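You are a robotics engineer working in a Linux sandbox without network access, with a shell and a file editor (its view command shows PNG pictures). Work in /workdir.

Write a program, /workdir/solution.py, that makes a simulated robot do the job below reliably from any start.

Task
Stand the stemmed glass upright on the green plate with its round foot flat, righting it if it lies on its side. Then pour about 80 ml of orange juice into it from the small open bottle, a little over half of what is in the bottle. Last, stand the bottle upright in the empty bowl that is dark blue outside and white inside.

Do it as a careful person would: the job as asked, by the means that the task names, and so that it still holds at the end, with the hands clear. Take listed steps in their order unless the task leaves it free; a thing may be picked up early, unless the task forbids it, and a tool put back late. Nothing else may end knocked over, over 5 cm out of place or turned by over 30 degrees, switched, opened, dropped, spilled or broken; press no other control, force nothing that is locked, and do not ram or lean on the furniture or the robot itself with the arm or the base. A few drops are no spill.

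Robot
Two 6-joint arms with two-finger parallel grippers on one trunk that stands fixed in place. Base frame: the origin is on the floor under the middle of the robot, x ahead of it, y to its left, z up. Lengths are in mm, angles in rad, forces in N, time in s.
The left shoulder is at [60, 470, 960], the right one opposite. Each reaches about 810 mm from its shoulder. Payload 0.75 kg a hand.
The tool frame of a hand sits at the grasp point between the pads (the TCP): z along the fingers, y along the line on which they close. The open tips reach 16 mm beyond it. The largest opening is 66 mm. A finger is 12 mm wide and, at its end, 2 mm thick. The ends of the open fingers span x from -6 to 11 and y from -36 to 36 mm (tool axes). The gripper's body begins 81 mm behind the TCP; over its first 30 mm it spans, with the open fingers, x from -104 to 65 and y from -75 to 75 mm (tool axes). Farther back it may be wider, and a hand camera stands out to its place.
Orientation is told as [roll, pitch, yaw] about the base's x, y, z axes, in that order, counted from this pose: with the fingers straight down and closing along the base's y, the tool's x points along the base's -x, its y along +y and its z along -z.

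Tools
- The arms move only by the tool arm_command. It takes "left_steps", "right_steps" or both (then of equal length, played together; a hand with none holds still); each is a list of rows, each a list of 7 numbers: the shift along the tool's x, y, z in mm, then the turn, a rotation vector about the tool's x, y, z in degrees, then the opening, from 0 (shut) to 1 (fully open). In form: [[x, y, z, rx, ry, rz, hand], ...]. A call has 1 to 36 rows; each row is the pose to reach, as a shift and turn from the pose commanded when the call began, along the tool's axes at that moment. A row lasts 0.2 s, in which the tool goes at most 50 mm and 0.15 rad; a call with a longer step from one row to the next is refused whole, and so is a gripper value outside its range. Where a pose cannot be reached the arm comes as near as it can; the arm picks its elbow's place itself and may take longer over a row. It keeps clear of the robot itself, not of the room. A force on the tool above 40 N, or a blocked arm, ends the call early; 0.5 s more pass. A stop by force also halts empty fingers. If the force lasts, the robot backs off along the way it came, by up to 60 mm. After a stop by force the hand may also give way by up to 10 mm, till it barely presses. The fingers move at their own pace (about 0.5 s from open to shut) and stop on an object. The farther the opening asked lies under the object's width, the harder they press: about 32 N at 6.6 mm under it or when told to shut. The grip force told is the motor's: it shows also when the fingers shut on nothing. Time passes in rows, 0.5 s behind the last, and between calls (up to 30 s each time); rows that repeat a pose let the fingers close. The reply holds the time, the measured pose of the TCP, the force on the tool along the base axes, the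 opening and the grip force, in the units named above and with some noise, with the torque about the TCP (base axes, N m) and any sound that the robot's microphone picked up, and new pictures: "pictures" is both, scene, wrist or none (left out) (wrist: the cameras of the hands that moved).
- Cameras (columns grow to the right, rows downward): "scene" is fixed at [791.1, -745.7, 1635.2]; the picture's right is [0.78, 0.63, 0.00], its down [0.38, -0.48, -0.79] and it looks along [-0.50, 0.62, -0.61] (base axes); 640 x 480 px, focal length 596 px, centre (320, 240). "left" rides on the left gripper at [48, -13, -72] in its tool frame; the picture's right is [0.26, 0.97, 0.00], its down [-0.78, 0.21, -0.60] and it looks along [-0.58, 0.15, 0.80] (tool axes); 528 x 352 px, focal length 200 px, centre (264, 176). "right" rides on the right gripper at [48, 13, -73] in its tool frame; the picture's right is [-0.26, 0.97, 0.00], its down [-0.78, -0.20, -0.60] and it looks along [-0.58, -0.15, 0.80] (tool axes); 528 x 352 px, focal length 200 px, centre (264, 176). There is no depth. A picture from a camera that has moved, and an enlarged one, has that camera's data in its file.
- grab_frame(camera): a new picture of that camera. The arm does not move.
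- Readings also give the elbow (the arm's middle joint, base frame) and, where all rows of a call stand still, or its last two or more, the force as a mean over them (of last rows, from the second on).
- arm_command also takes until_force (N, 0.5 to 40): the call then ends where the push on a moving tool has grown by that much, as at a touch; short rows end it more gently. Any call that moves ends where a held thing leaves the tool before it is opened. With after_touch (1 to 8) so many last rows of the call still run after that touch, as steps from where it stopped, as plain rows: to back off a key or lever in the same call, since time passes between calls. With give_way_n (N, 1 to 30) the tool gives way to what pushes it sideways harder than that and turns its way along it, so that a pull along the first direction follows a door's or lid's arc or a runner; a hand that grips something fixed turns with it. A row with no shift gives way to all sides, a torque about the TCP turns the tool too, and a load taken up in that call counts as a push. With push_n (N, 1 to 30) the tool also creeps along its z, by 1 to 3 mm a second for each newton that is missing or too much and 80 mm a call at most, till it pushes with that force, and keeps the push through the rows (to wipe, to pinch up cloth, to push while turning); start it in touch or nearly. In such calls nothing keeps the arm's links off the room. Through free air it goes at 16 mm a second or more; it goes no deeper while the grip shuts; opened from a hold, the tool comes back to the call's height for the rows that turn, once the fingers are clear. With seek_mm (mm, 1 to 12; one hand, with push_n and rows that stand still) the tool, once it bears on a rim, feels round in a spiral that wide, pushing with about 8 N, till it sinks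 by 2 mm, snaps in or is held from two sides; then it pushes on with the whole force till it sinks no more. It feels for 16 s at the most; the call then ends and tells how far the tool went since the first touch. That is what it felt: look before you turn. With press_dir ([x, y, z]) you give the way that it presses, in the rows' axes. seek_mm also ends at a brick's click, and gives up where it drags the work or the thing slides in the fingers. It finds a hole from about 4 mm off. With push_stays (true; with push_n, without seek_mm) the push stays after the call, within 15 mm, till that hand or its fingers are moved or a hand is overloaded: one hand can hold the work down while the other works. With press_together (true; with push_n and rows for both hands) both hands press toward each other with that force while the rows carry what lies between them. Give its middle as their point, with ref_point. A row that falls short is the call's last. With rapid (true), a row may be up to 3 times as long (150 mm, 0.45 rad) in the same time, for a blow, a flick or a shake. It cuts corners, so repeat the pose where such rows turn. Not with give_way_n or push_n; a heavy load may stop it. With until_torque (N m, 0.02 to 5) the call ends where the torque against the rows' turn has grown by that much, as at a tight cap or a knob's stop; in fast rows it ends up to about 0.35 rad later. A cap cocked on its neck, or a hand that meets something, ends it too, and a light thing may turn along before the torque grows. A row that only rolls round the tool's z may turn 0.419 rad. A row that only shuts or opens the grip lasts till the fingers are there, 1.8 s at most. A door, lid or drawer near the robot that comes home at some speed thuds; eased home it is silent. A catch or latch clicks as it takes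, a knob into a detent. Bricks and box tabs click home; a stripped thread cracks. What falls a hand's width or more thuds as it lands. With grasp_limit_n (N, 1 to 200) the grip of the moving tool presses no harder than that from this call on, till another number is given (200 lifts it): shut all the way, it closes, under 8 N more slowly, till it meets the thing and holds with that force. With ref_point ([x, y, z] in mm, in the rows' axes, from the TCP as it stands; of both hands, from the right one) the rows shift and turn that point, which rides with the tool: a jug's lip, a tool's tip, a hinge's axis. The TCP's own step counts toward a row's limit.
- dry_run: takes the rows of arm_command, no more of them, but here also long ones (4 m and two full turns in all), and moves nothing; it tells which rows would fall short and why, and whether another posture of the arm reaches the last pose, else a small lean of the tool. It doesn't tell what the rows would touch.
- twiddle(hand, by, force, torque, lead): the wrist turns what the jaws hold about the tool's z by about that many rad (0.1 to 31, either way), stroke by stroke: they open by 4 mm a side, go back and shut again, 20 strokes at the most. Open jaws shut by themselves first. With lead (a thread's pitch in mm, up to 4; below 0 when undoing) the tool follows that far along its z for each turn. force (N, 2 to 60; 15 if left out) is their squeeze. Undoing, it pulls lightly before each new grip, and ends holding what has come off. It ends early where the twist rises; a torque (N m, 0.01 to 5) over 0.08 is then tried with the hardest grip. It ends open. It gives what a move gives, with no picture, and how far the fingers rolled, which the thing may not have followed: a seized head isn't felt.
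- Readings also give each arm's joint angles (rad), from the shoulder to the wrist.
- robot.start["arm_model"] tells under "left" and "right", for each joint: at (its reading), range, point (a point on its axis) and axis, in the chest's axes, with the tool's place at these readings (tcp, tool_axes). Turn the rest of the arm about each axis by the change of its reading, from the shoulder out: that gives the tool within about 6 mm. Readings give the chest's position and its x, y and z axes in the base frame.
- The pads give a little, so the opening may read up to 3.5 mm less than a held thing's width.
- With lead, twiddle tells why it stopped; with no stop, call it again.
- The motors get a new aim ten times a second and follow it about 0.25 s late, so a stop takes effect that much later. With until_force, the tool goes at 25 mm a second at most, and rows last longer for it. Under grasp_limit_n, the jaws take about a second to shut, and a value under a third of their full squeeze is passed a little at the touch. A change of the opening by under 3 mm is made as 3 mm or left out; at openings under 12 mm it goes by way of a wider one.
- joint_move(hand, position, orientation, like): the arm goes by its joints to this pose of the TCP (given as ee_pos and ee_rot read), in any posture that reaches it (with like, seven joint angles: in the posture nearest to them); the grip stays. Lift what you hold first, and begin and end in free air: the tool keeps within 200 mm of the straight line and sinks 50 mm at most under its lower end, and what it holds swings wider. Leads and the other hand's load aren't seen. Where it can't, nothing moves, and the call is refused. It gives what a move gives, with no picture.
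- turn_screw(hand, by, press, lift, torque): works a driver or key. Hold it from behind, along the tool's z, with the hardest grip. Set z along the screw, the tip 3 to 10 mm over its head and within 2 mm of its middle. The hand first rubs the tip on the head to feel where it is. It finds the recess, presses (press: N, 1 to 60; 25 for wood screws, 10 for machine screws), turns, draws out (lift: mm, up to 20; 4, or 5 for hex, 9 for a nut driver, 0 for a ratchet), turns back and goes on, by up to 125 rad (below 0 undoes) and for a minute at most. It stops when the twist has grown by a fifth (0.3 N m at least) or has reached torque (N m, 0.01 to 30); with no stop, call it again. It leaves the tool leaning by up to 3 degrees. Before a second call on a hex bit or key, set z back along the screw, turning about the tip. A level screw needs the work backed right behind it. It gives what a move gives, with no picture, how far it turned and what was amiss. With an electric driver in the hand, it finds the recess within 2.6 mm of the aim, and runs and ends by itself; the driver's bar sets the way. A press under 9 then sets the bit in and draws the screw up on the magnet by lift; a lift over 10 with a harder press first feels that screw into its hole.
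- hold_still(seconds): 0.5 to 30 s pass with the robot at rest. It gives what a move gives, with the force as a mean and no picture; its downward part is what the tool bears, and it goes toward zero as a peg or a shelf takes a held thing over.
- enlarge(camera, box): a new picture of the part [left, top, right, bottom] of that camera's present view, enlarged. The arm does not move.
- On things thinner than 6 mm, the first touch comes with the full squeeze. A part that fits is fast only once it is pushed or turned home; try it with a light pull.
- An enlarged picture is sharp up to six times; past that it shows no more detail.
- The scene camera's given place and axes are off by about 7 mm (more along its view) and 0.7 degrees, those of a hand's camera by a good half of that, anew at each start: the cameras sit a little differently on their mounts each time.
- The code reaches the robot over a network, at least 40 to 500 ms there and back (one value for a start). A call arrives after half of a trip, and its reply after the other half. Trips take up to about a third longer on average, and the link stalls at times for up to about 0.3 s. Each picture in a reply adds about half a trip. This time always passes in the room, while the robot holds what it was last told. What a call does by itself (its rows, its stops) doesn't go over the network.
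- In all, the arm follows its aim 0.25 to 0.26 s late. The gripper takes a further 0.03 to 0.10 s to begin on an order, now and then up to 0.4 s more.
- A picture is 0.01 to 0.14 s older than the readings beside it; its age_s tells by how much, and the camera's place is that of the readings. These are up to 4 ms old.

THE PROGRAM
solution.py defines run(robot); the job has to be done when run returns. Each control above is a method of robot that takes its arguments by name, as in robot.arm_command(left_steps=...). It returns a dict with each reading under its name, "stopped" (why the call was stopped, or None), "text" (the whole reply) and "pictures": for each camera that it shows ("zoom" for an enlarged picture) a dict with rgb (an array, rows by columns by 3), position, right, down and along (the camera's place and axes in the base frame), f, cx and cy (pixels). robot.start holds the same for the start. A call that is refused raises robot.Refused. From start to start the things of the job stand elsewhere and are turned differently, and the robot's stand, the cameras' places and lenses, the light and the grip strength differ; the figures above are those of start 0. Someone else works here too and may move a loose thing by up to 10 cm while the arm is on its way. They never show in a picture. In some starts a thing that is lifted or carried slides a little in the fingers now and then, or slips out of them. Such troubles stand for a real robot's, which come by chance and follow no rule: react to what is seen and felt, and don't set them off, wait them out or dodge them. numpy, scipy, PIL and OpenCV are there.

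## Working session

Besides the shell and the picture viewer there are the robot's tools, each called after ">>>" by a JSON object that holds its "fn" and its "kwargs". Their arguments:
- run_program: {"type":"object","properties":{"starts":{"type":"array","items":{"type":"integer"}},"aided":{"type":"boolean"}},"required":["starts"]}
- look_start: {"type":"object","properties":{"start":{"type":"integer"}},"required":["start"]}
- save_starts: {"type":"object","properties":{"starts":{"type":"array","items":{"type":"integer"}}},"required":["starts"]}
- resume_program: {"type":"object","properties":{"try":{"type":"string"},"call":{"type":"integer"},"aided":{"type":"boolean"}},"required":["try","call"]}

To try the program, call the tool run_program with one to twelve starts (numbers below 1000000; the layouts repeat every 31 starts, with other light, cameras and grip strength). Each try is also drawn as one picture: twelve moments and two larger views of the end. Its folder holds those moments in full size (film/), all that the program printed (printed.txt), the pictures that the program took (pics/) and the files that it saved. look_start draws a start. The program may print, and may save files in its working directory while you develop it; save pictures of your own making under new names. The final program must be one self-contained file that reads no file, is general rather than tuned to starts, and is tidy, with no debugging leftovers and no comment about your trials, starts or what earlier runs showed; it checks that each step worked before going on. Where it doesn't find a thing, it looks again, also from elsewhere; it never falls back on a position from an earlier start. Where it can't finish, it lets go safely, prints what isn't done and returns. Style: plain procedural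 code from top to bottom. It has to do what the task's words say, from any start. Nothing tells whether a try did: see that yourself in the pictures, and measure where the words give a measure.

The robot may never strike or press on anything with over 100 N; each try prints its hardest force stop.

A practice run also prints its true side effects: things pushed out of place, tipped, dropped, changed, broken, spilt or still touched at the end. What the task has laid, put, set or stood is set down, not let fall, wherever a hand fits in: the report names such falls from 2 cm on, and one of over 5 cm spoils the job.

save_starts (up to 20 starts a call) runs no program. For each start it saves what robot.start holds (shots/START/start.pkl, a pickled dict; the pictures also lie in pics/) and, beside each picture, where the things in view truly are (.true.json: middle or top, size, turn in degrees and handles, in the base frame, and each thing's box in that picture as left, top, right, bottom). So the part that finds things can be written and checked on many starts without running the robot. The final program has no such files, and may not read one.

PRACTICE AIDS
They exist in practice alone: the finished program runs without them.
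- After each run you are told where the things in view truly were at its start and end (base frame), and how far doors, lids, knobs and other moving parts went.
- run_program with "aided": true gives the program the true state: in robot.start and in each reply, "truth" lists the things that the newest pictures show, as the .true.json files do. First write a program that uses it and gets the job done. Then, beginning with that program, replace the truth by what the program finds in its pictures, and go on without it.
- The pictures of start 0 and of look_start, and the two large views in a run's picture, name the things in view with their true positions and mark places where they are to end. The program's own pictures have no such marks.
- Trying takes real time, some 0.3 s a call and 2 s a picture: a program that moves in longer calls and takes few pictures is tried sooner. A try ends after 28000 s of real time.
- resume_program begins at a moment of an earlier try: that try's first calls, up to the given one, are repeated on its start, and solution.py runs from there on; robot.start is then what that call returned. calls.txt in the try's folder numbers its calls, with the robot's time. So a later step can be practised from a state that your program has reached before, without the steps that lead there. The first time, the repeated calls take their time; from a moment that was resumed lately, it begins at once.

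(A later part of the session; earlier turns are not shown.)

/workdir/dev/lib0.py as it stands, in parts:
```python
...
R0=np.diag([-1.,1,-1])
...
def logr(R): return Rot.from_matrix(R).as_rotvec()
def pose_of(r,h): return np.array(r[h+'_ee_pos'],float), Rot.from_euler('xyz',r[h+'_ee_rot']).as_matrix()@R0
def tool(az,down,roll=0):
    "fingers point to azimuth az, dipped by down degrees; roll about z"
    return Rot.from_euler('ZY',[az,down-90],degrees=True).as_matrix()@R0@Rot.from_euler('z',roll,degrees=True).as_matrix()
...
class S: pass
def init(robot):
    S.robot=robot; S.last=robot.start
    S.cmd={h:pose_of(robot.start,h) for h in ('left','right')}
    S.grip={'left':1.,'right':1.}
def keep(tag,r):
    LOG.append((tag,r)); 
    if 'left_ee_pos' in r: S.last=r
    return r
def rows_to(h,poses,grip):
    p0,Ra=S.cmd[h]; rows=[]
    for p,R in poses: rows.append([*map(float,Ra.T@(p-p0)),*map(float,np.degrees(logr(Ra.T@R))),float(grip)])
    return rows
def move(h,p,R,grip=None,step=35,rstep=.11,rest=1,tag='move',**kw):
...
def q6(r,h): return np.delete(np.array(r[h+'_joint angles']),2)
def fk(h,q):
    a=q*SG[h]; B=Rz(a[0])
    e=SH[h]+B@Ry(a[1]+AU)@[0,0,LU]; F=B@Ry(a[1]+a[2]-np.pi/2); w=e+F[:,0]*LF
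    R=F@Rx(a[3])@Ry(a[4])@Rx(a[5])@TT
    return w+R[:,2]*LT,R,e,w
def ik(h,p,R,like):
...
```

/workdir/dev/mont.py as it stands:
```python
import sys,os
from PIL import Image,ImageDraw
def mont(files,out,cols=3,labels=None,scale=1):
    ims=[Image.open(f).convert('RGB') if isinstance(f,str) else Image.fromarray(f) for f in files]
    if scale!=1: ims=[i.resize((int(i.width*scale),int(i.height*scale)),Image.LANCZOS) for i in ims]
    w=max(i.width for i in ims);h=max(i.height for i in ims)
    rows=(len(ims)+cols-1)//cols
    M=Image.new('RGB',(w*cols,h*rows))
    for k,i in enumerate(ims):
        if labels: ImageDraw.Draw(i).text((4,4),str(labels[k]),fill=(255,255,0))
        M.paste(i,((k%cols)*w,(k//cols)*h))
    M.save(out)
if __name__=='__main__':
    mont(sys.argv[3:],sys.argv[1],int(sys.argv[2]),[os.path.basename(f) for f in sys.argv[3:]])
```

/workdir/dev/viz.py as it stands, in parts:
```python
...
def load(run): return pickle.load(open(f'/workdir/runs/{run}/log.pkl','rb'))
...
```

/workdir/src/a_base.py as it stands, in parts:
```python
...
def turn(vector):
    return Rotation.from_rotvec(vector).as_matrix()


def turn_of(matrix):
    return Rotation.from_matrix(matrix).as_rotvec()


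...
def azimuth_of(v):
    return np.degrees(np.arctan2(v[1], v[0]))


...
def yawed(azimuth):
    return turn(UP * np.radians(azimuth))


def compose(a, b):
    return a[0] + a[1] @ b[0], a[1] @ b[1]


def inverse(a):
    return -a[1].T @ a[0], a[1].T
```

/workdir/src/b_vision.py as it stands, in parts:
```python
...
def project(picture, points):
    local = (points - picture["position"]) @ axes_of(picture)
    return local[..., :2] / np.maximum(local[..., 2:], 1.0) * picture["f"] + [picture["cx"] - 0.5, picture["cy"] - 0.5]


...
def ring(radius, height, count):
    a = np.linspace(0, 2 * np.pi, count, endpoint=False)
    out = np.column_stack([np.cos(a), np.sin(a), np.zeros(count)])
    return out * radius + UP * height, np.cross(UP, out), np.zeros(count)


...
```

```bash
cd /workdir; cat > dev/reach.py <<'E'
import json,glob,numpy as np
L=np.array([60,470]);R=np.array([60,-470])
for s in range(31):
    fs=glob.glob(f'shots/{s}/pics/*.true.json')
    if not fs: continue
    T={}
    for f in fs:
        for t in json.load(open(f))['things']: T[t['name']]=t
    c=lambda n: np.array(T[n]['centre'][:2]) if n in T else np.array([np.nan]*2)
    d=lambda a,b: np.linalg.norm(a-b)
    p,b,o,g=c('side plate'),c('cereal bowl'),c('juice bottle'),c('coupe glass')
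    print(s,'glass',g,'plate',p,'L %3.0f R %3.0f'%(d(p,L),d(p,R)),'bowl',b,'L %3.0f R %3.0f'%(d(b,L),d(b,R)),'bottle',o,'L %3.0f R %3.0f'%(d(o,L),d(o,R)),'b-o %3.0f'%d(b,o),'p-b %3.0f'%d(b,p), 'yaw',T['juice bottle']['yaw']%90)
E
python dev/reach.py
```

```text
0 glass [ 467. -332.] plate [ 456. -103.] L 697 R 540 bowl [493. 145.] L 541 R 752 bottle [449. 324.] L 415 R 884 b-o 184 p-b 251 yaw 25.0
1 glass [ 474. -345.] plate [ 448. -182.] L 759 R 483 bowl [456.  80.] L 556 R 678 bottle [452. 269.] L 441 R 837 b-o 189 p-b 262 yaw 9.0
2 glass [ 517. -382.] plate [ 548. -180.] L 813 R 568 bowl [565.  60.] L 650 R 732 bottle [460. 274.] L 445 R 845 b-o 238 p-b 241 yaw 42.0
3 glass [ 522. -370.] plate [ 551. -269.] L 887 R 531 bowl [556. -11.] L 691 R 676 bottle [531. 203.] L 541 R 821 b-o 215 p-b 258 yaw 6.0
4 glass [ 486. -342.] plate [ 501. -182.] L 787 R 527 bowl [515. 110.] L 580 R 737 bottle [379. 214.] L 409 R 755 b-o 171 p-b 292 yaw 25.0
5 glass [ 481. -444.] plate [ 514. -257.] L 857 R 501 bowl [515.  10.] L 647 R 661 bottle [374. 174.] L 432 R 716 b-o 216 p-b 267 yaw 87.0
6 glass [ 480. -309.] plate [ 471. -198.] L 784 R 493 bowl [517.  74.] L 605 R 710 bottle [437. 321.] L 405 R 876 b-o 260 p-b 276 yaw 63.0
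7 glass [ 467. -332.] plate [ 458. -121.] L 713 R 529 bowl [515. 110.] L 580 R 737 bottle [419. 245.] L 424 R 800 b-o 166 p-b 238 yaw 37.0
8 glass [ 467. -332.] plate [ 459. -132.] L 722 R 523 bowl [515. 110.] L 580 R 737 bottle [430. 276.] L 418 R 833 b-o 186 p-b 248 yaw 54.0
9 glass [ 417. -382.] plate [ 427. -177.] L 744 R 470 bowl [485.  81.] L 576 R 696 bottle [347. 209.] L 388 R 737 b-o 188 p-b 264 yaw 22.0
10 glass [ 534. -397.] plate [ 555. -237.] L 863 R 547 bowl [528.  86.] L 605 R 727 bottle [497. 263.] L 484 R 853 b-o 180 p-b 324 yaw 61.0
11 glass [ 456. -419.] plate [ 461. -308.] L 875 R 432 bowl [515.  10.] L 647 R 661 bottle [377. 153.] L 448 R 699 b-o 199 p-b 323 yaw 7.0
12 glass [ 534. -363.] plate [ 505. -264.] L 858 R 490 bowl [565.  60.] L 650 R 732 bottle [511. 200.] L 526 R 808 b-o 150 p-b 330 yaw 11.0
13 glass [ 429. -367.] plate [ 442. -256.] L 820 R 438 bowl [410. -39.] L 618 R 555 bottle [366. 193.] L 413 R 730 b-o 236 p-b 219 yaw 50.0
14 glass [ 501. -350.] plate [ 510. -191.] L 800 R 529 bowl [442. 140.] L 505 R 720 bottle [506. 319.] L 471 R 906 b-o 190 p-b 338 yaw 62.0
16 glass [ 417. -382.] plate [ 436. -190.] L 760 R 469 bowl [465.  60.] L 576 R 667 bottle [349. 245.] L 366 R 771 b-o 218 p-b 252 yaw 20.0
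17 glass [ 417. -382.] plate [ 458. -194.] L 774 R 484 bowl [485.  73.] L 582 R 690 bottle [349. 239.] L 370 R 766 b-o 215 p-b 268 yaw 51.0
18 glass [ 471. -340.] plate [ 466. -172.] L 760 R 504 bowl [534. 147.] L 574 R 778 bottle [467. 286.] L 447 R 859 b-o 154 p-b 326 yaw 76.0
19 glass [ 488. -338.] plate [ 479. -165.] L 761 R 518 bowl [471. 135.] L 530 R 731 bottle [453. 320.] L 421 R 882 b-o 186 p-b 300 yaw 12.0
20 glass [ 421. -356.] plate [ 453. -261.] L 830 R 445 bowl [508. 119.] L 569 R 740 bottle [348. 168.] L 417 R 700 b-o 167 p-b 384 yaw 85.0
21 glass [ 481. -440.] plate [ 437. -279.] L 839 R 423 bowl [515.  10.] L 647 R 661 bottle [410. 170.] L 461 R 729 b-o 191 p-b 299 yaw 72.0
22 glass [ 417. -382.] plate [ 448. -170.] L 748 R 490 bowl [467. 106.] L 546 R 705 bottle [347. 163.] L 420 R 695 b-o 133 p-b 277 yaw 5.0
23 glass [ 430. -394.] plate [ 474. -238.] L 820 R 475 bowl [365.  42.] L 526 R 596 bottle [471. 180.] L 503 R 769 b-o 174 p-b 300 yaw 5.0
24 glass [ 524. -362.] plate [ 522. -250.] L 855 R 512 bowl [478. -11.] L 637 R 621 bottle [478. 195.] L 500 R 785 b-o 206 p-b 243 yaw 52.0
25 glass [ 517. -382.] plate [ 491. -184.] L 783 R 517 bowl [565.  60.] L 650 R 732 bottle [556. 222.] L 555 R 851 b-o 162 p-b 255 yaw 2.0
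26 glass [ 473. -342.] plate [ 467. -166.] L 755 R 508 bowl [496. 122.] L 558 R 735 bottle [476. 267.] L 463 R 846 b-o 146 p-b 289 yaw 39.0
27 glass [ 417. -382.] plate [ 410. -180.] L 738 R 455 bowl [425.  48.] L 558 R 634 bottle [411. 209.] L 437 R 764 b-o 162 p-b 228 yaw 50.0
28 glass [ 467. -332.] plate [ 484. -102.] L 712 R 561 bowl [537. 133.] L 584 R 769 bottle [380. 278.] L 373 R 814 b-o 214 p-b 241 yaw 71.0
29 glass [ 477. -335.] plate [ 480. -149.] L 748 R 529 bowl [538.  96.] L 607 R 741 bottle [463. 266.] L 452 R 839 b-o 186 p-b 252 yaw 61.0
30 glass [ 467. -332.] plate [ 496. -109.] L 725 R 566 bowl [467. 130.] L 530 R 725 bottle [395. 305.] L 373 R 844 b-o 189 p-b 241 yaw 41.0
```

```bash
cd /workdir; cat runs/006_start0/calls.txt | cut -c1-150; python dev/mont.py dev/v.png 3 runs/006_start0/pics/005_left.png runs/006_start0/pics/007_right.png runs/006_start0/pics/010_right.png runs/006_start0/pics/011_left.png runs/006_start0/pics/000_left.png runs/006_start0/pics/000_right.png
```

```text
1 0.1 s enlarge
2 0.2 s enlarge
3 0.4 s enlarge
4 0.6 s enlarge
5 4.0 s arm_command
6 4.2 s enlarge
7 7.8 s arm_command
8 8.0 s enlarge
9 9.5 s arm_command
10 12.7 s arm_command
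11 12.9 s enlarge
```

View /workdir/dev/v.png

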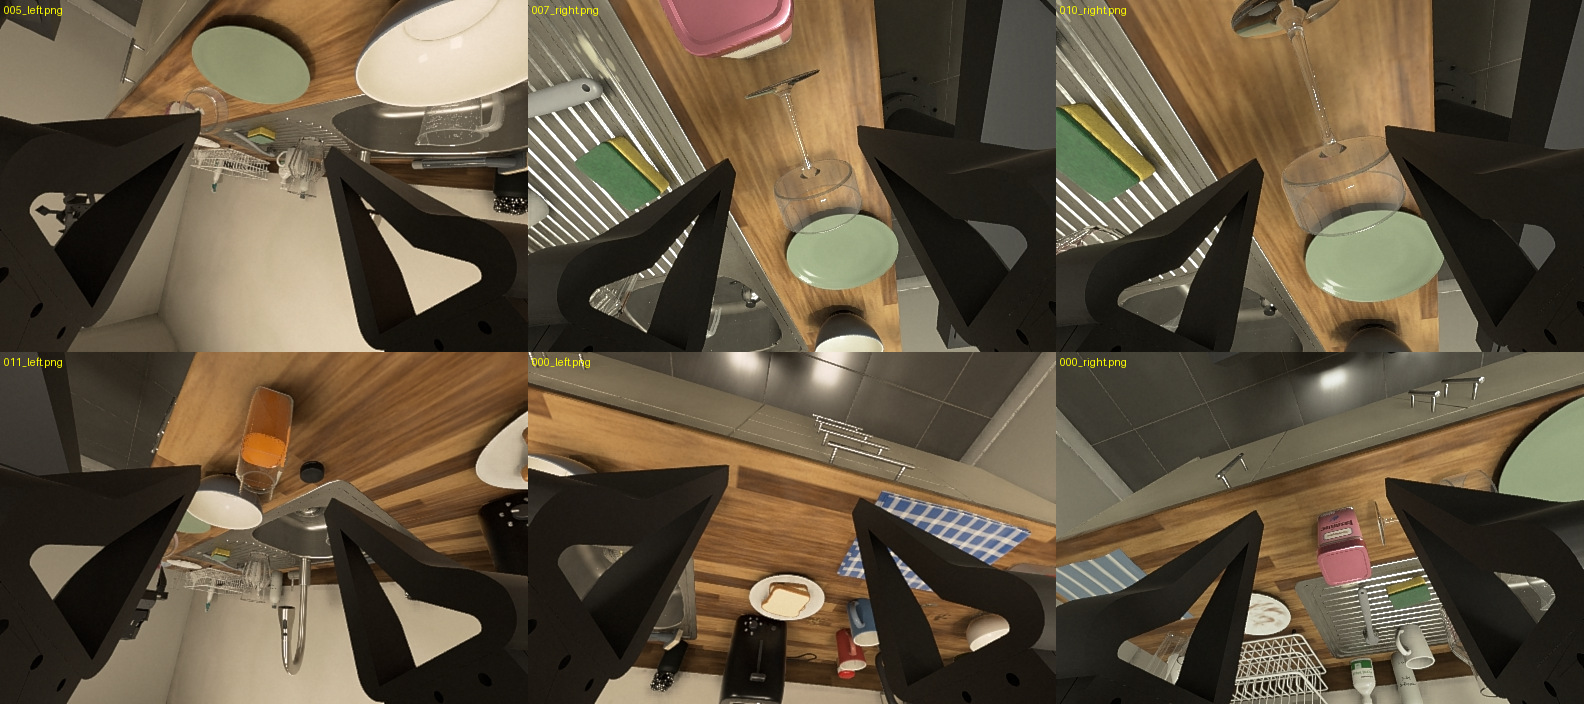

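```bash
cd /workdir; cat dev/lib0.py > solution.py; cat >> solution.py <<'E'
def run(robot):
    init(robot); st=keep('start',robot.start)
    import io,contextlib
    out=open('dbg.txt','w')
    with contextlib.redirect_stdout(out):
        h='right'
        def show(tag,r):
            q,Q=pose_of(r,h); p,R=S.cmd[h]
            print('  ',tag,r['time'],(q-p).round(1),np.degrees(logr(Q@R.T)).round(1),((q6(r,h)-ik(h,p,R,q6(r,h)))*1000).round(),r[h+'_contact_force'],r['stopped'])
        def jm(p,R,like):
            q=ik(h,np.array(p,float),R,np.array(like))
            r=keep('jm',robot.joint_move(hand=h,position=list(map(float,p)),orientation=list(Rot.from_matrix(R@R0).as_euler('xyz')),like=list(np.insert(q,2,0))))
            S.cmd[h]=(np.array(p,float),R); show('jm',r); return r
        r=jm([470,-380,1120],tool(90,98),[0,0,1.6,0,1.5,0]); print(r['text'])
        show('hold',keep('h',robot.hold_still(seconds=1.0)))
        r=jm([470,-180,1090],tool(35,10),[.6,0,2,0,-.3,0]); print(r['text'])
        show('hold',keep('h',robot.hold_still(seconds=1.0)))
        def jstep(j,dq,n=1):
            q=ik(h,*S.cmd[h],q6(S.last,h)); q[j]+=dq
            p,R=fk(h,q)[:2]
            r=keep('j',robot.arm_command(**{h+'_steps':rows_to(h,[(p,R)]*2,1)})); S.cmd[h]=(p,R); show('j%d %+.3f'%(j,dq),r)
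        for j in range(6):
            for dq in (.04,.01,-.01,-.01,-.01,-.01,-.04,.03): jstep(j,dq*(-1 if j in(1,2) else 1))
        R=tool(35,12)
        r=move(h,[470,-180,1170],R,step=10); print(r['text'])
        r=move(h,[560,-100,1150],R); print(r['text'])
        r=move(h,[560,-100,1150],R); print(r['text'])
        r=move(h,[470,-250,1150],R); print(r['text'])
        print(robot.dry_run(right_steps=[[0,0,300,0,0,0,1]])['text'])
        r=jm([470,-180,1090],tool(35,10),[.6,0,2,0,-.3,0])
        r=move(h,[470,-180,1060],tool(35,10),step=5,rest=0,until_force=1); print(r['text'])
    out.close()
E
```

```text
(no output)
```

>>> {"fn": "run_program", "kwargs": {"starts": [8]}}

```text
start 8: the program ran to its end; ended at 76 s after 59 calls; force stops 0; side effects: none; picture: runs/008_start8/film.png
truly, at the start (base frame, mm): coupe glass middle [467.0, -332.0, 948.0], turned -160.0 degrees; side plate middle [459.0, -132.0, 910.0], turned 110.0 degrees; juice bottle middle [430.0, 276.0, 964.0], turned -36.0 degrees; cereal bowl middle [515.0, 110.0, 934.0], turned -90.0 degrees; lid middle [480.0, -480.0, 1007.0], turned -90.0 degrees; tea tin middle [480.0, -480.0, 956.0], turned -90.0 degrees; bottle cap middle [570.0, 290.0, 908.0], turned -90.0 degrees
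truly, at the end (base frame, mm): coupe glass middle [467.0, -332.0, 948.0], turned -160.0 degrees; side plate middle [459.0, -132.0, 910.0], turned 110.0 degrees; juice bottle middle [430.0, 276.0, 964.0], turned -36.0 degrees; cereal bowl middle [515.0, 110.0, 934.0], turned -90.0 degrees; lid middle [480.0, -480.0, 1007.0], turned -90.0 degrees; tea tin middle [480.0, -480.0, 956.0], turned -90.0 degrees; spray rocker middle [797.0, 16.0, 1151.0], turned to 0.0 degrees (shut 12.0, open 0.0); spray head middle [813.0, 4.0, 1139.0], slid to -0.0 (shut 0.0, open 150.0); pause button middle [806.0, 10.0, 1177.0], slid to -0.0 (shut 3.0, open 0.0); cut glass carafe middle [844.0, -263.0, 994.0], turned -82.0 degrees; bottle cap middle [570.0, 290.0, 908.0], turned -90.0 degrees
truly, parts that move: spray rocker turns from 12 (shut) to 0 (open) degrees: 0 at the start, 0 to 0 on the way, 0 at the end; spray head slides from 0 (shut) to 150 (open) mm: -0 at the start, -0 to -0 on the way, -0 at the end; pause button slides from 3 (shut) to 0 (open) mm: -0 at the start, -0 to -0 on the way, -0 at the end; tap spout turns from -29 (shut) to 75 (open) degrees: -29.3 at the start, -29.3 to -29.3 on the way, -29.3 at the end
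```

```bash
cd /workdir; cat $(ls -d runs/* | tail -1)/dbg.txt | grep -v -e '^left_' -e '^chest' -e '^right_' -e '^time' | cut -c1-700
```

```text
   jm 1.9 [-1.7 -1.6 -5.7] [-0.2  1.2 -0.4] [-2.  2. 16.  1.  2.  4.] [-19.2, -5.7, -11.1] None
   hold 3.6 [-0.9 -1.5 -5.4] [-0.2  1.1 -0.4] [-2.  3. 14.  1.  2.  2.] [-15.8, -5.3, -9.4] None
   jm 7.0 [  3.8   1.9 -16.5] [-1.2  1.8  0.1] [ -3.  32.  -3. -14.   8.  11.] [13.5, 7.4, 0.4] None
   hold 8.8 [  3.7   1.6 -16.4] [-1.   1.7 -0. ] [-3. 32. -1. -7.  4.  7.] [12.3, 6.4, 0.5] None
   j0 +0.040 10.0 [  2.2   2.2 -15.4] [-1.2  1.4 -0.2] [  4.  29.   1.  30.   2. -29.] [10.7, 6.6, 0.0] None
   j0 +0.010 11.2 [  1.3   3.3 -15.9] [-1.3  1.4 -0.1] [  6.  29.   3.  30.   4. -31.] [11.0, 8.4, 0.2] None
   j0 -0.010 12.3 [ -0.2   5.1 -15.7] [-1.2  1.5  0.2] [ 11.  29.   3.  23.   2. -22.] [9.1, 8.5, -0.6] None
   j0 -0.010 13.5 [  0.5   3.  -18.2] [-1.6  2.   0.2] [ 4. 29.  3.  7. 16. -8.] [6.3, 4.8, -3.0] None
   j0 -0.010 14.7 [  0.2   4.4 -16.5] [-1.2  1.6  0.4] [ 5. 29.  3. -3.  6.  0.] [6.3, 7.2, -1.5] None
   j0 -0.010 15.8 [  0.3   4.1 -15.6] [-1.2  1.5  0.1] [  8.  29.   3.  18.   2. -19.] [4.0, 3.2, -1.9] None
   j0 -0.040 17.0 [  1.7   1.8 -16.9] [-1.4  1.9  0.1] [ 1. 29.  1.  4. 13. -7.] [8.6, 7.8, -0.7] None
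   j0 +0.030 18.2 [  2.5  -0.1 -16.9] [-1.3  1.7 -0.3] [ -1.  27.   4.  12.   8. -14.] [13.0, 7.8, 0.5] None
   j1 -0.040 19.4 [  2.8   0.7 -17.2] [-1.3  1.7 -0.1] [-1. 27.  6.  4.  6. -7.] [12.3, 6.4, -1.2] None
   j1 -0.010 20.5 [  2.1   1.2 -16.8] [-1.2  1.8 -0.3] [  2.  24.   6.  21.   6. -19.] [9.5, 7.9, -1.2] None
   j1 +0.010 21.9 [  0.4   0.9 -10.7] [-0.7  1.   0. ] [ 2. 14.  8.  7.  1. -7.] [6.3, 6.6, 0.1] None
   j1 +0.010 23.1 [-1.7  0.8 -6.9] [-0.7  0.8  0.3] [  1.   4.   8. -14.   8.   9.] [2.7, 3.9, 0.7] None
   j1 +0.010 24.2 [-0.8 -1.4 -3.9] [-0.1  0.4 -0.2] [-1. -0.  8. 12.  1. -8.] [-2.4, -3.2, 0.9] None
   j1 +0.010 25.5 [-2.2  0.2 -2.6] [-0.1  0.3  0.3] [  1.  -2.   8. -16.   1.  14.] [-2.4, -0.2, 2.8] None
   j1 +0.040 26.7 [-1.9 -0.5 -4.2] [-0.6  0.5  0.1] [ 1. -0.  8. -3.  6. -3.] [-8.0, -3.9, -1.3] None
   j1 -0.030 27.9 [  1.    1.5 -19.8] [-1.6  2.   0.2] [ -1.  30.   8. -12.   9.   7.] [2.2, 2.6, -8.1] None
   j2 -0.040 29.1 [  0.7  -1.3 -23.7] [-1.8  2.4  0.4] [-10.  27.  20. -52.   8.  44.] [-1.2, 0.5, -7.6] None
   j2 -0.010 30.3 [  2.1  -1.8 -22.2] [-1.6  2.2 -0.2] [-6. 25. 16. -7.  8.  6.] [-0.2, -0.6, -7.1] None
   j2 +0.010 31.5 [  3.5  -1.1 -16.1] [-1.   1.6 -0.3] [-6. 25.  6. -2.  2.  2.] [6.5, 2.7, -3.1] None
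   j2 +0.010 32.6 [  3.3   1.2 -13.2] [-1.   1.2  0.2] [ -5.  25.  -1. -28.   2.  21.] [9.7, 5.8, -0.4] None
   j2 +0.010 33.8 [  3.2   1.1 -12.3] [-1.   1.   0.2] [ -5.  25.   0. -26.   2.  18.] [10.3, 5.9, 2.4] None
   j2 +0.010 35.0 [  3.    1.  -12.3] [-0.8  1.2  0.1] [ -5.  23.  -1. -24.   2.  21.] [8.9, 5.1, 0.9] None
   j2 +0.040 36.1 [  2.5   0.3 -12.8] [-0.9  1.2  0. ] [ -5.  23.   2. -10.   2.   7.] [9.5, 5.8, 1.5] None
   j2 -0.030 37.3 [ -0.1  -1.2 -20.5] [-1.4  2.  -0.2] [ -1.  23.  20.   9.   1. -10.] [-2.9, -1.6, -7.9] None
   j3 +0.040 38.5 [ -0.1  -0.3 -19.7] [-1.3  1.9 -0.1] [-1. 23. 17.  0.  1.  0.] [-2.7, -3.1, -5.3] None
   j3 +0.010 39.6 [  0.    0.6 -17.9] [-1.4  2.   0.3] [ -1.  23.  11. -15.   9.  11.] [-5.0, -0.9, -7.9] None
   j3 -0.010 40.8 [  0.6   0.1 -17.3] [-1.3  1.9 -0.2] [-1. 23. 10.  0.  8.  0.] [0.2, -1.5, -3.6] None
   j3 -0.010 42.0 [  0.2   1.  -15.8] [-1.2  1.5  0.2] [ -1.  22.  10. -19.   2.  16.] [1.0, 3.0, -2.0] None
   j3 -0.010 43.2 [  0.8   0.1 -15.6] [-0.9  1.7 -0.1] [-1. 22. 10. -2.  2.  6.] [3.1, -0.4, -5.0] None
   j3 -0.010 44.4 [  0.7   0.6 -15.4] [-1.   1.4  0.1] [ -1.  22.  10. -12.   2.   9.] [2.9, 2.9, -2.6] None
   j3 -0.040 45.5 [  1.1   0.  -15.1] [-1.   1.5 -0.1] [-1. 22. 10.  2.  2. -1.] [-0.2, -0.6, -3.9] None
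   j3 +0.030 46.7 [  0.5   0.8 -16. ] [-1.2  1.5  0.3] [ -1.  22.   8. -16.   8.  11.] [-1.1, 0.8, -6.1] None
   j4 +0.040 47.9 [  1.2   0.  -13.8] [-0.9  1.2 -0.2] [-1. 22.  8.  5. -1. -7.] [2.4, -0.4, -4.4] None
   j4 +0.010 49.0 [  1.3  -0.2 -13.1] [-0.7  1.2 -0.2] [ -1.  22.   8.  12.  -4. -10.] [2.9, 0.3, -2.8] None
   j4 -0.010 50.2 [ -0.1   1.2 -14.6] [-1.1  1.6  0.3] [ -1.  20.   8. -23.   6.  21.] [2.5, 3.2, 0.2] None
   j4 -0.010 51.4 [  0.6  -0.3 -16.1] [-1.4  1.9 -0.1] [ -1.  20.   8.  11.  14. -12.] [2.7, 0.6, -2.0] None
   j4 -0.010 52.6 [  0.3   0.1 -15.8] [-1.1  2.  -0.3] [  2.  20.   8.  26.  12. -21.] [2.4, -1.1, -2.1] None
   j4 -0.010 53.7 [ -0.1   2.  -14. ] [-1.1  1.4  0.3] [ 2. 20.  8. -7.  5.  4.] [2.7, 3.0, 0.3] None
   j4 -0.040 54.9 [ -0.3   1.9 -15.5] [-1.3  1.8  0.3] [  2.  20.   8. -10.  13.   9.] [1.1, 2.4, -0.9] None
   j4 +0.030 56.1 [  1.1   0.4 -13.3] [-0.7  1.5 -0.4] [  2.  20.   6.  25.   2. -17.] [1.6, -0.5, -4.4] None
   j5 +0.040 57.2 [  0.2   1.4 -13.5] [-1.2  1.1  0. ] [  2.  20.   6.   4.   4. -10.] [1.2, 3.0, -3.2] None
   j5 +0.010 58.4 [ -0.2   1.8 -13.4] [-1.1  1.3  0.4] [  1.  20.   6. -16.   4.  10.] [1.3, 3.5, 0.3] None
   j5 -0.010 59.6 [  1.1  -0.  -13.3] [-0.8  1.6 -0.3] [  1.  20.   6.  21.   6. -15.] [1.6, -1.4, -0.1] None
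   j5 -0.010 60.8 [  0.3   0.8 -14.4] [-1.   1.8 -0.1] [ 1. 18.  6.  2. 11.  0.] [-0.1, 0.6, -3.7] None
   j5 -0.010 61.9 [  0.6   0.8 -14. ] [-1.1  1.5  0. ] [ 1. 18.  6.  5.  9. -7.] [3.0, 1.3, 0.5] None
   j5 -0.010 63.1 [  0.6   0.8 -13.8] [-0.7  1.7 -0.1] [ 1. 18.  6.  5.  9.  3.] [2.6, 2.2, -0.9] None
   j5 -0.040 64.2 [  0.6   0.8 -12.6] [-0.8  1.3 -0.1] [ 1. 18.  6.  5.  4. -5.] [2.8, 0.4, -1.6] None
   j5 +0.030 65.4 [  1.2  -0.  -12.6] [-0.8  1.4 -0.3] [  1.  18.   6.  14.   4. -12.] [3.6, 0.5, 0.9] None
move right t 68.0 err [  3.    2.3 -21.5] [-1.4  1.9  0.4] F [-0.6, 0.2, -10.1] w 65.9 0.0 q [0.614, -0.131, 0.0, 1.927, 0.101, 0.028, -0.103]
right joints allow a turn about the tool's z of: [3.316, -3.84]
move right t 70.0 err [  0.9  -2.3 -11. ] [-0.6  1.1  0. ] F [-10.5, -15.2, -2.8] w 65.9 0.0 q [0.644, 0.248, 0.0, 1.494, -0.469, 0.068, 0.476]
right joints allow a turn about the tool's z of: [2.618, -3.84]
move right t 71.1 err [  1.1  -1.9 -10.8] [-0.6  1.   0. ] F [-8.4, -13.8, -3.3] w 65.9 0.0 q [0.644, 0.25, 0.0, 1.492, -0.487, 0.07, 0.494]
right joints allow a turn about the tool's z of: [2.618, -3.84]
move right t 72.4 err [ 74.9 120.4 -22.9] [-1.6  1.9 -0.3] F [11.7, 14.2, 0.8] w 65.9 0.1 q [0.616, 0.162, 0.0, 1.641, -0.442, 0.023, 0.438]
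right hand out of reach, approached as far as the arm can: row 2 (row 2: the arm can't take that pose from this posture; short by 30.0 mm and 0.0 rad)
right joints allow a turn about the tool's z of: [4.538, -4.538]
right hand would fall short: row 1 (row 1: the arm is stretched; short by 111.0 mm and 0.0 rad; no clear posture reaches the last pose from here)
   jm 74.2 [  4.3   1.9 -16.8] [-1.4  2.   0.2] [ -5.  34.  -8. -26.  16.  21.] [13.3, 8.2, -1.4] None
STOP stopped in row 3 (right hand): the force on the tool changed by as much as was asked; the commanded pose now lies on the row's line, as far along as the tool got
move right t 75.5 err [ 2.1  0.8 10.9] [-1.2  2.1  0.2] F [-5.6, -4.4, -5.0] w 65.9 0.1 q [0.614, -0.037, 0.0, 2.124, 0.003, -0.298, 0.0]
right joints allow a turn about the tool's z of: [2.967, -2.967]
stopped in row 3 (right hand): the force on the tool changed by as much as was asked; the commanded pose now lies on the row's line, as far along as the tool got
```

```bash
cd /workdir; python - <<'E'
import pickle
L=pickle.load(open('runs/006_start0/log.pkl','rb'))
for t,r in L:
    for k,p in r['pictures'].items(): print(t,k,p['rgb'].shape,round(p['f'],1),round(p['cx'],1),round(p['cy'],1),[x for x in p if x not in('rgb','f','cx','cy')],type(p['position']))
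print([k for k in L[0][1]])
E
cat > src/c_motion.py <<'E'

# ---------------------------------------------------------------- the arms

class Trouble(Exception):
    """A step did not work."""


def hand_axes(azimuth, dip):
    """Axes of a hand whose fingers point to an azimuth and dip below the level."""
    return Rotation.from_euler("ZY", [azimuth, dip - 90], degrees=True).as_matrix() @ FINGERS_DOWN


def bearing(hand, position):
    return azimuth_of(position - SHOULDERS[hand])


def facing(hand, position, dip):
    """The pose at a position in which the fingers point away from the shoulder."""
    return np.array(position, float), hand_axes(bearing(hand, position), dip)


def in_arm_plane(hand, pose):
    """The pose turned so that the fingers point away from the shoulder; the wrist can't lock there."""
    return pose[0], yawed(bearing(hand, pose[0]) - azimuth_of(pose[1][:, 2])) @ pose[1]


def drawn_back(pose, distance):
    return pose[0] - pose[1][:, 2] * distance, pose[1]


def raised(pose, height):
    return pose[0] + UP * height, pose[1]


def posture(hand, pose):
    """The seven joint angles for a pose, with the forearm rolled least, or None if out of reach."""
    wrist = drawn_back(pose, HAND_LENGTH)[0] - SHOULDERS[hand]
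    span, upper, crook = np.linalg.norm(wrist), np.hypot(*UPPER_ARM), np.arctan2(*UPPER_ARM)
    if not 110 < span < upper + FOREARM - 4:
        return None
    waist = np.arctan2(wrist[1], wrist[0])
    shoulder = np.arccos(wrist[2] / span) - np.arccos((upper ** 2 + span ** 2 - FOREARM ** 2) / (2 * upper * span)) - crook
    elbow = np.pi - np.arccos((upper ** 2 + FOREARM ** 2 - span ** 2) / (2 * upper * FOREARM)) + crook
    forearm = turn(UP * waist) @ turn([0, shoulder + elbow - np.pi / 2, 0])
    rest = forearm.T @ pose[1] @ FINGERS_DOWN @ turn([0, np.pi / 2, 0])
    side = -1.0 if rest[2, 0] > 0 else 1.0
    roll, bend = np.arctan2(side * rest[1, 0], -side * rest[2, 0]), side * np.arccos(np.clip(rest[0, 0], -1, 1))
    rest = (turn([roll, 0, 0]) @ turn([0, bend, 0])).T @ rest
    mirror = -1.0 if hand == "left" else 1.0
    return np.array([mirror * waist, shoulder, 0, elbow, mirror * roll, bend, mirror * np.arctan2(rest[2, 1], rest[1, 1])])


def hand_pose(reading, hand):
    axes = Rotation.from_euler("xyz", reading[hand + "_ee_rot"]).as_matrix() @ FINGERS_DOWN
    return np.array(reading[hand + "_ee_pos"], float), axes


def grip_width(rig, hand):
    return rig.reading[hand + "_grip_width"]


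def take_reply(rig, hand, reply, aim):
    """Notes a move's readings and the pose that the arm now aims at."""
    rig.reading = reply
    failure = reply["stopped"] or ("out of reach" in reply["text"] and "out of reach")
    rig.aim[hand] = hand_pose(reply, hand) if failure else aim
    if failure:
        raise Trouble(f"the {hand} arm did not get through: {failure}")


def follow(rig, hand, poses):
    """Moves a hand through poses, one every 0.2 s."""
    for first in range(0, len(poses), 36):
        part = poses[first:first + 36]
        steps = [compose(inverse(rig.aim[hand]), pose) for pose in part]
        rows = [[*map(float, shift), *map(float, np.degrees(turn_of(axes))), rig.opening[hand]] for shift, axes in steps]
        take_reply(rig, hand, rig.robot.arm_command(**{hand + "_steps": rows}), part[-1])


def eased(rows):
    """Shares of a way that starts and ends gently and is nowhere faster than that many even rows."""
    count = max(int(np.ceil(rows * np.pi / 2)), 1)
    return [*(0.5 - 0.5 * np.cos(np.pi * np.arange(1, count + 1) / count)), 1.0]


def glide(rig, hand, pose, speed=160.0):
    """Moves the hand's aim along a straight line to a pose."""
    position, axes = rig.aim[hand]
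    shift, twist = pose[0] - position, turn_of(pose[1] @ axes.T)
    shares = eased(5 * max(np.linalg.norm(shift), 300 * np.linalg.norm(twist)) / speed)
    follow(rig, hand, [(position + shift * share, turn(twist * share) @ axes) for share in shares])


def aim_for(rig, hand, pose):
    """The aim that brings the hand's reading to a pose, if it goes on trailing its aim as now."""
    position, axes = hand_pose(rig.reading, hand)
    return rig.aim[hand][0] + pose[0] - position, pose[1] @ axes.T @ rig.aim[hand][1]


def settle(rig, hand, pose, speed=80.0, plane=False, rounds=5):
    """Brings the hand's reading to a pose against the joints' friction, most exactly sideways."""
    for _ in range(rounds):
        shift, axes = compose(inverse(hand_pose(rig.reading, hand)), pose)
        if abs(shift[1]) < 1.5 and np.linalg.norm(shift) < 3.5 and np.linalg.norm(turn_of(axes)) < 0.025:
            return
        aim = aim_for(rig, hand, pose)
        glide(rig, hand, in_arm_plane(hand, aim) if plane else aim, speed)


def travel(rig, hand, pose):
    """Takes a hand through free air to a pose, by its joints."""
    joints = posture(hand, pose)
    if joints is None:
        raise Trouble(f"a place lies beyond the {hand} arm's reach")
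    angles = Rotation.from_matrix(pose[1] @ FINGERS_DOWN).as_euler("xyz")
    try:
        reply = rig.robot.joint_move(hand=hand, position=pose[0].tolist(), orientation=angles.tolist(), like=joints.tolist())
    except rig.robot.Refused as refusal:
        raise Trouble(f"the {hand} arm has no way there: {refusal}")
    take_reply(rig, hand, reply, pose)


def set_grip(rig, hand, opening):
    rig.opening[hand] = opening
    follow(rig, hand, [rig.aim[hand]] * 4)


def look(rig, camera, middle, radius):
    """A new picture, enlarged to what lies within a radius of a point."""
    view = dict(rig.robot.start["pictures"][camera])
    if camera != "scene":
        view["position"], axes = compose(hand_pose(rig.reading, camera), rig.mount[camera])
        view["right"], view["down"], view["along"] = axes.T
    corners = project(view, middle + radius * np.vstack([ring(1, 0, 16)[0] @ axes for axes in
                                                         (np.eye(3), np.eye(3)[[1, 2, 0]], np.eye(3)[[2, 0, 1]])]))
    size = np.array(view["rgb"].shape[1::-1])
    low = np.clip(corners.min(0), 0, size - 60)
    high = np.clip(corners.max(0), low + 60, size)
    return rig.robot.enlarge(camera=camera, box=[*map(int, low), *map(int, high)])["pictures"]["zoom"]
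E
```

```text
start scene (480, 640, 3) 595.9 320.0 240.0 ['position', 'right', 'down', 'along', 'age_s'] <class 'numpy.ndarray'>
start right (352, 528, 3) 200.5 264.0 176.0 ['position', 'right', 'down', 'along', 'age_s'] <class 'numpy.ndarray'>
start left (352, 528, 3) 200.5 264.0 176.0 ['position', 'right', 'down', 'along', 'age_s'] <class 'numpy.ndarray'>
coupe glass zoom (480, 640, 3) 1665.3 310.2 -190.7 ['position', 'right', 'down', 'along', 'age_s'] <class 'numpy.ndarray'>
side plate zoom (480, 640, 3) 2087.7 30.9 -49.1 ['position', 'right', 'down', 'along', 'age_s'] <class 'numpy.ndarray'>
juice bottle zoom (480, 640, 3) 3702.4 -876.1 566.2 ['position', 'right', 'down', 'along', 'age_s'] <class 'numpy.ndarray'>
cereal bowl zoom (480, 640, 3) 2831.8 -492.7 199.6 ['position', 'right', 'down', 'along', 'age_s'] <class 'numpy.ndarray'>
obs left (352, 528, 3) 200.5 264.0 176.0 ['position', 'right', 'down', 'along', 'age_s'] <class 'numpy.ndarray'>
obsz zoom (352, 528, 3) 399.6 306.8 301.5 ['position', 'right', 'down', 'along', 'age_s'] <class 'numpy.ndarray'>
g1 right (352, 528, 3) 200.5 264.0 176.0 ['position', 'right', 'down', 'along', 'age_s'] <class 'numpy.ndarray'>
g1z zoom (352, 528, 3) 410.4 241.5 231.3 ['position', 'right', 'down', 'along', 'age_s'] <class 'numpy.ndarray'>
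g2 right (352, 528, 3) 200.5 264.0 176.0 ['position', 'right', 'down', 'along', 'age_s'] <class 'numpy.ndarray'>
b1 left (352, 528, 3) 200.5 264.0 176.0 ['position', 'right', 'down', 'along', 'age_s'] <class 'numpy.ndarray'>
b1z zoom (352, 528, 3) 461.4 267.5 349.7 ['position', 'right', 'down', 'along', 'age_s'] <class 'numpy.ndarray'>
['stopped', 'text', 'time', 'left_ee_pos', 'left_ee_rot', 'left_contact_force', 'left_ft_torque', 'left_grip_width', 'left_gripper_force', 'left_joint angles', 'left_elbow', 'right_ee_pos', 'right_ee_rot', 'right_contact_force', 'right_ft_torque', 'right_grip_width', 'right_gripper_force', 'right_joint angles', 'right_elbow', 'chest position', 'chest axes', 'truth', 'pictures', 'arm_model']
```

```bash
cd /workdir; python - <<'E'
import numpy as np
for rin in (12,14,15.5):
    g=np.mgrid[-24:24.1:1,-24:24.1:1,2.5:127.5:1].reshape(3,-1).T
    s=np.clip((g[:,2]-94)/18,0,1); w=23.2+(rin-23.2)*s; p=3.2+(2-3.2)*s
    P=g[(np.abs(g[:,0])/w)**p+(np.abs(g[:,1])/w)**p<=1]
    print(rin,len(P),[(t,round(((P-[rin,0,127.5])@[-np.sin(np.radians(t)),0,np.cos(np.radians(t))]<0).sum()/1000)) for t in (45,50,55,60,62,65,70,72,75,78,80,82,85,90)])
E
```

```text
12 205013 [(45, 199), (50, 195), (55, 190), (60, 183), (62, 180), (65, 174), (70, 159), (72, 151), (75, 135), (78, 116), (80, 103), (82, 91), (85, 71), (90, 43)]
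14 209513 [(45, 199), (50, 194), (55, 189), (60, 181), (62, 177), (65, 170), (70, 153), (72, 144), (75, 127), (78, 107), (80, 94), (82, 81), (85, 62), (90, 35)]
15.5 213149 [(45, 199), (50, 194), (55, 187), (60, 179), (62, 174), (65, 166), (70, 148), (72, 138), (75, 120), (78, 100), (80, 87), (82, 74), (85, 56), (90, 26)]
```

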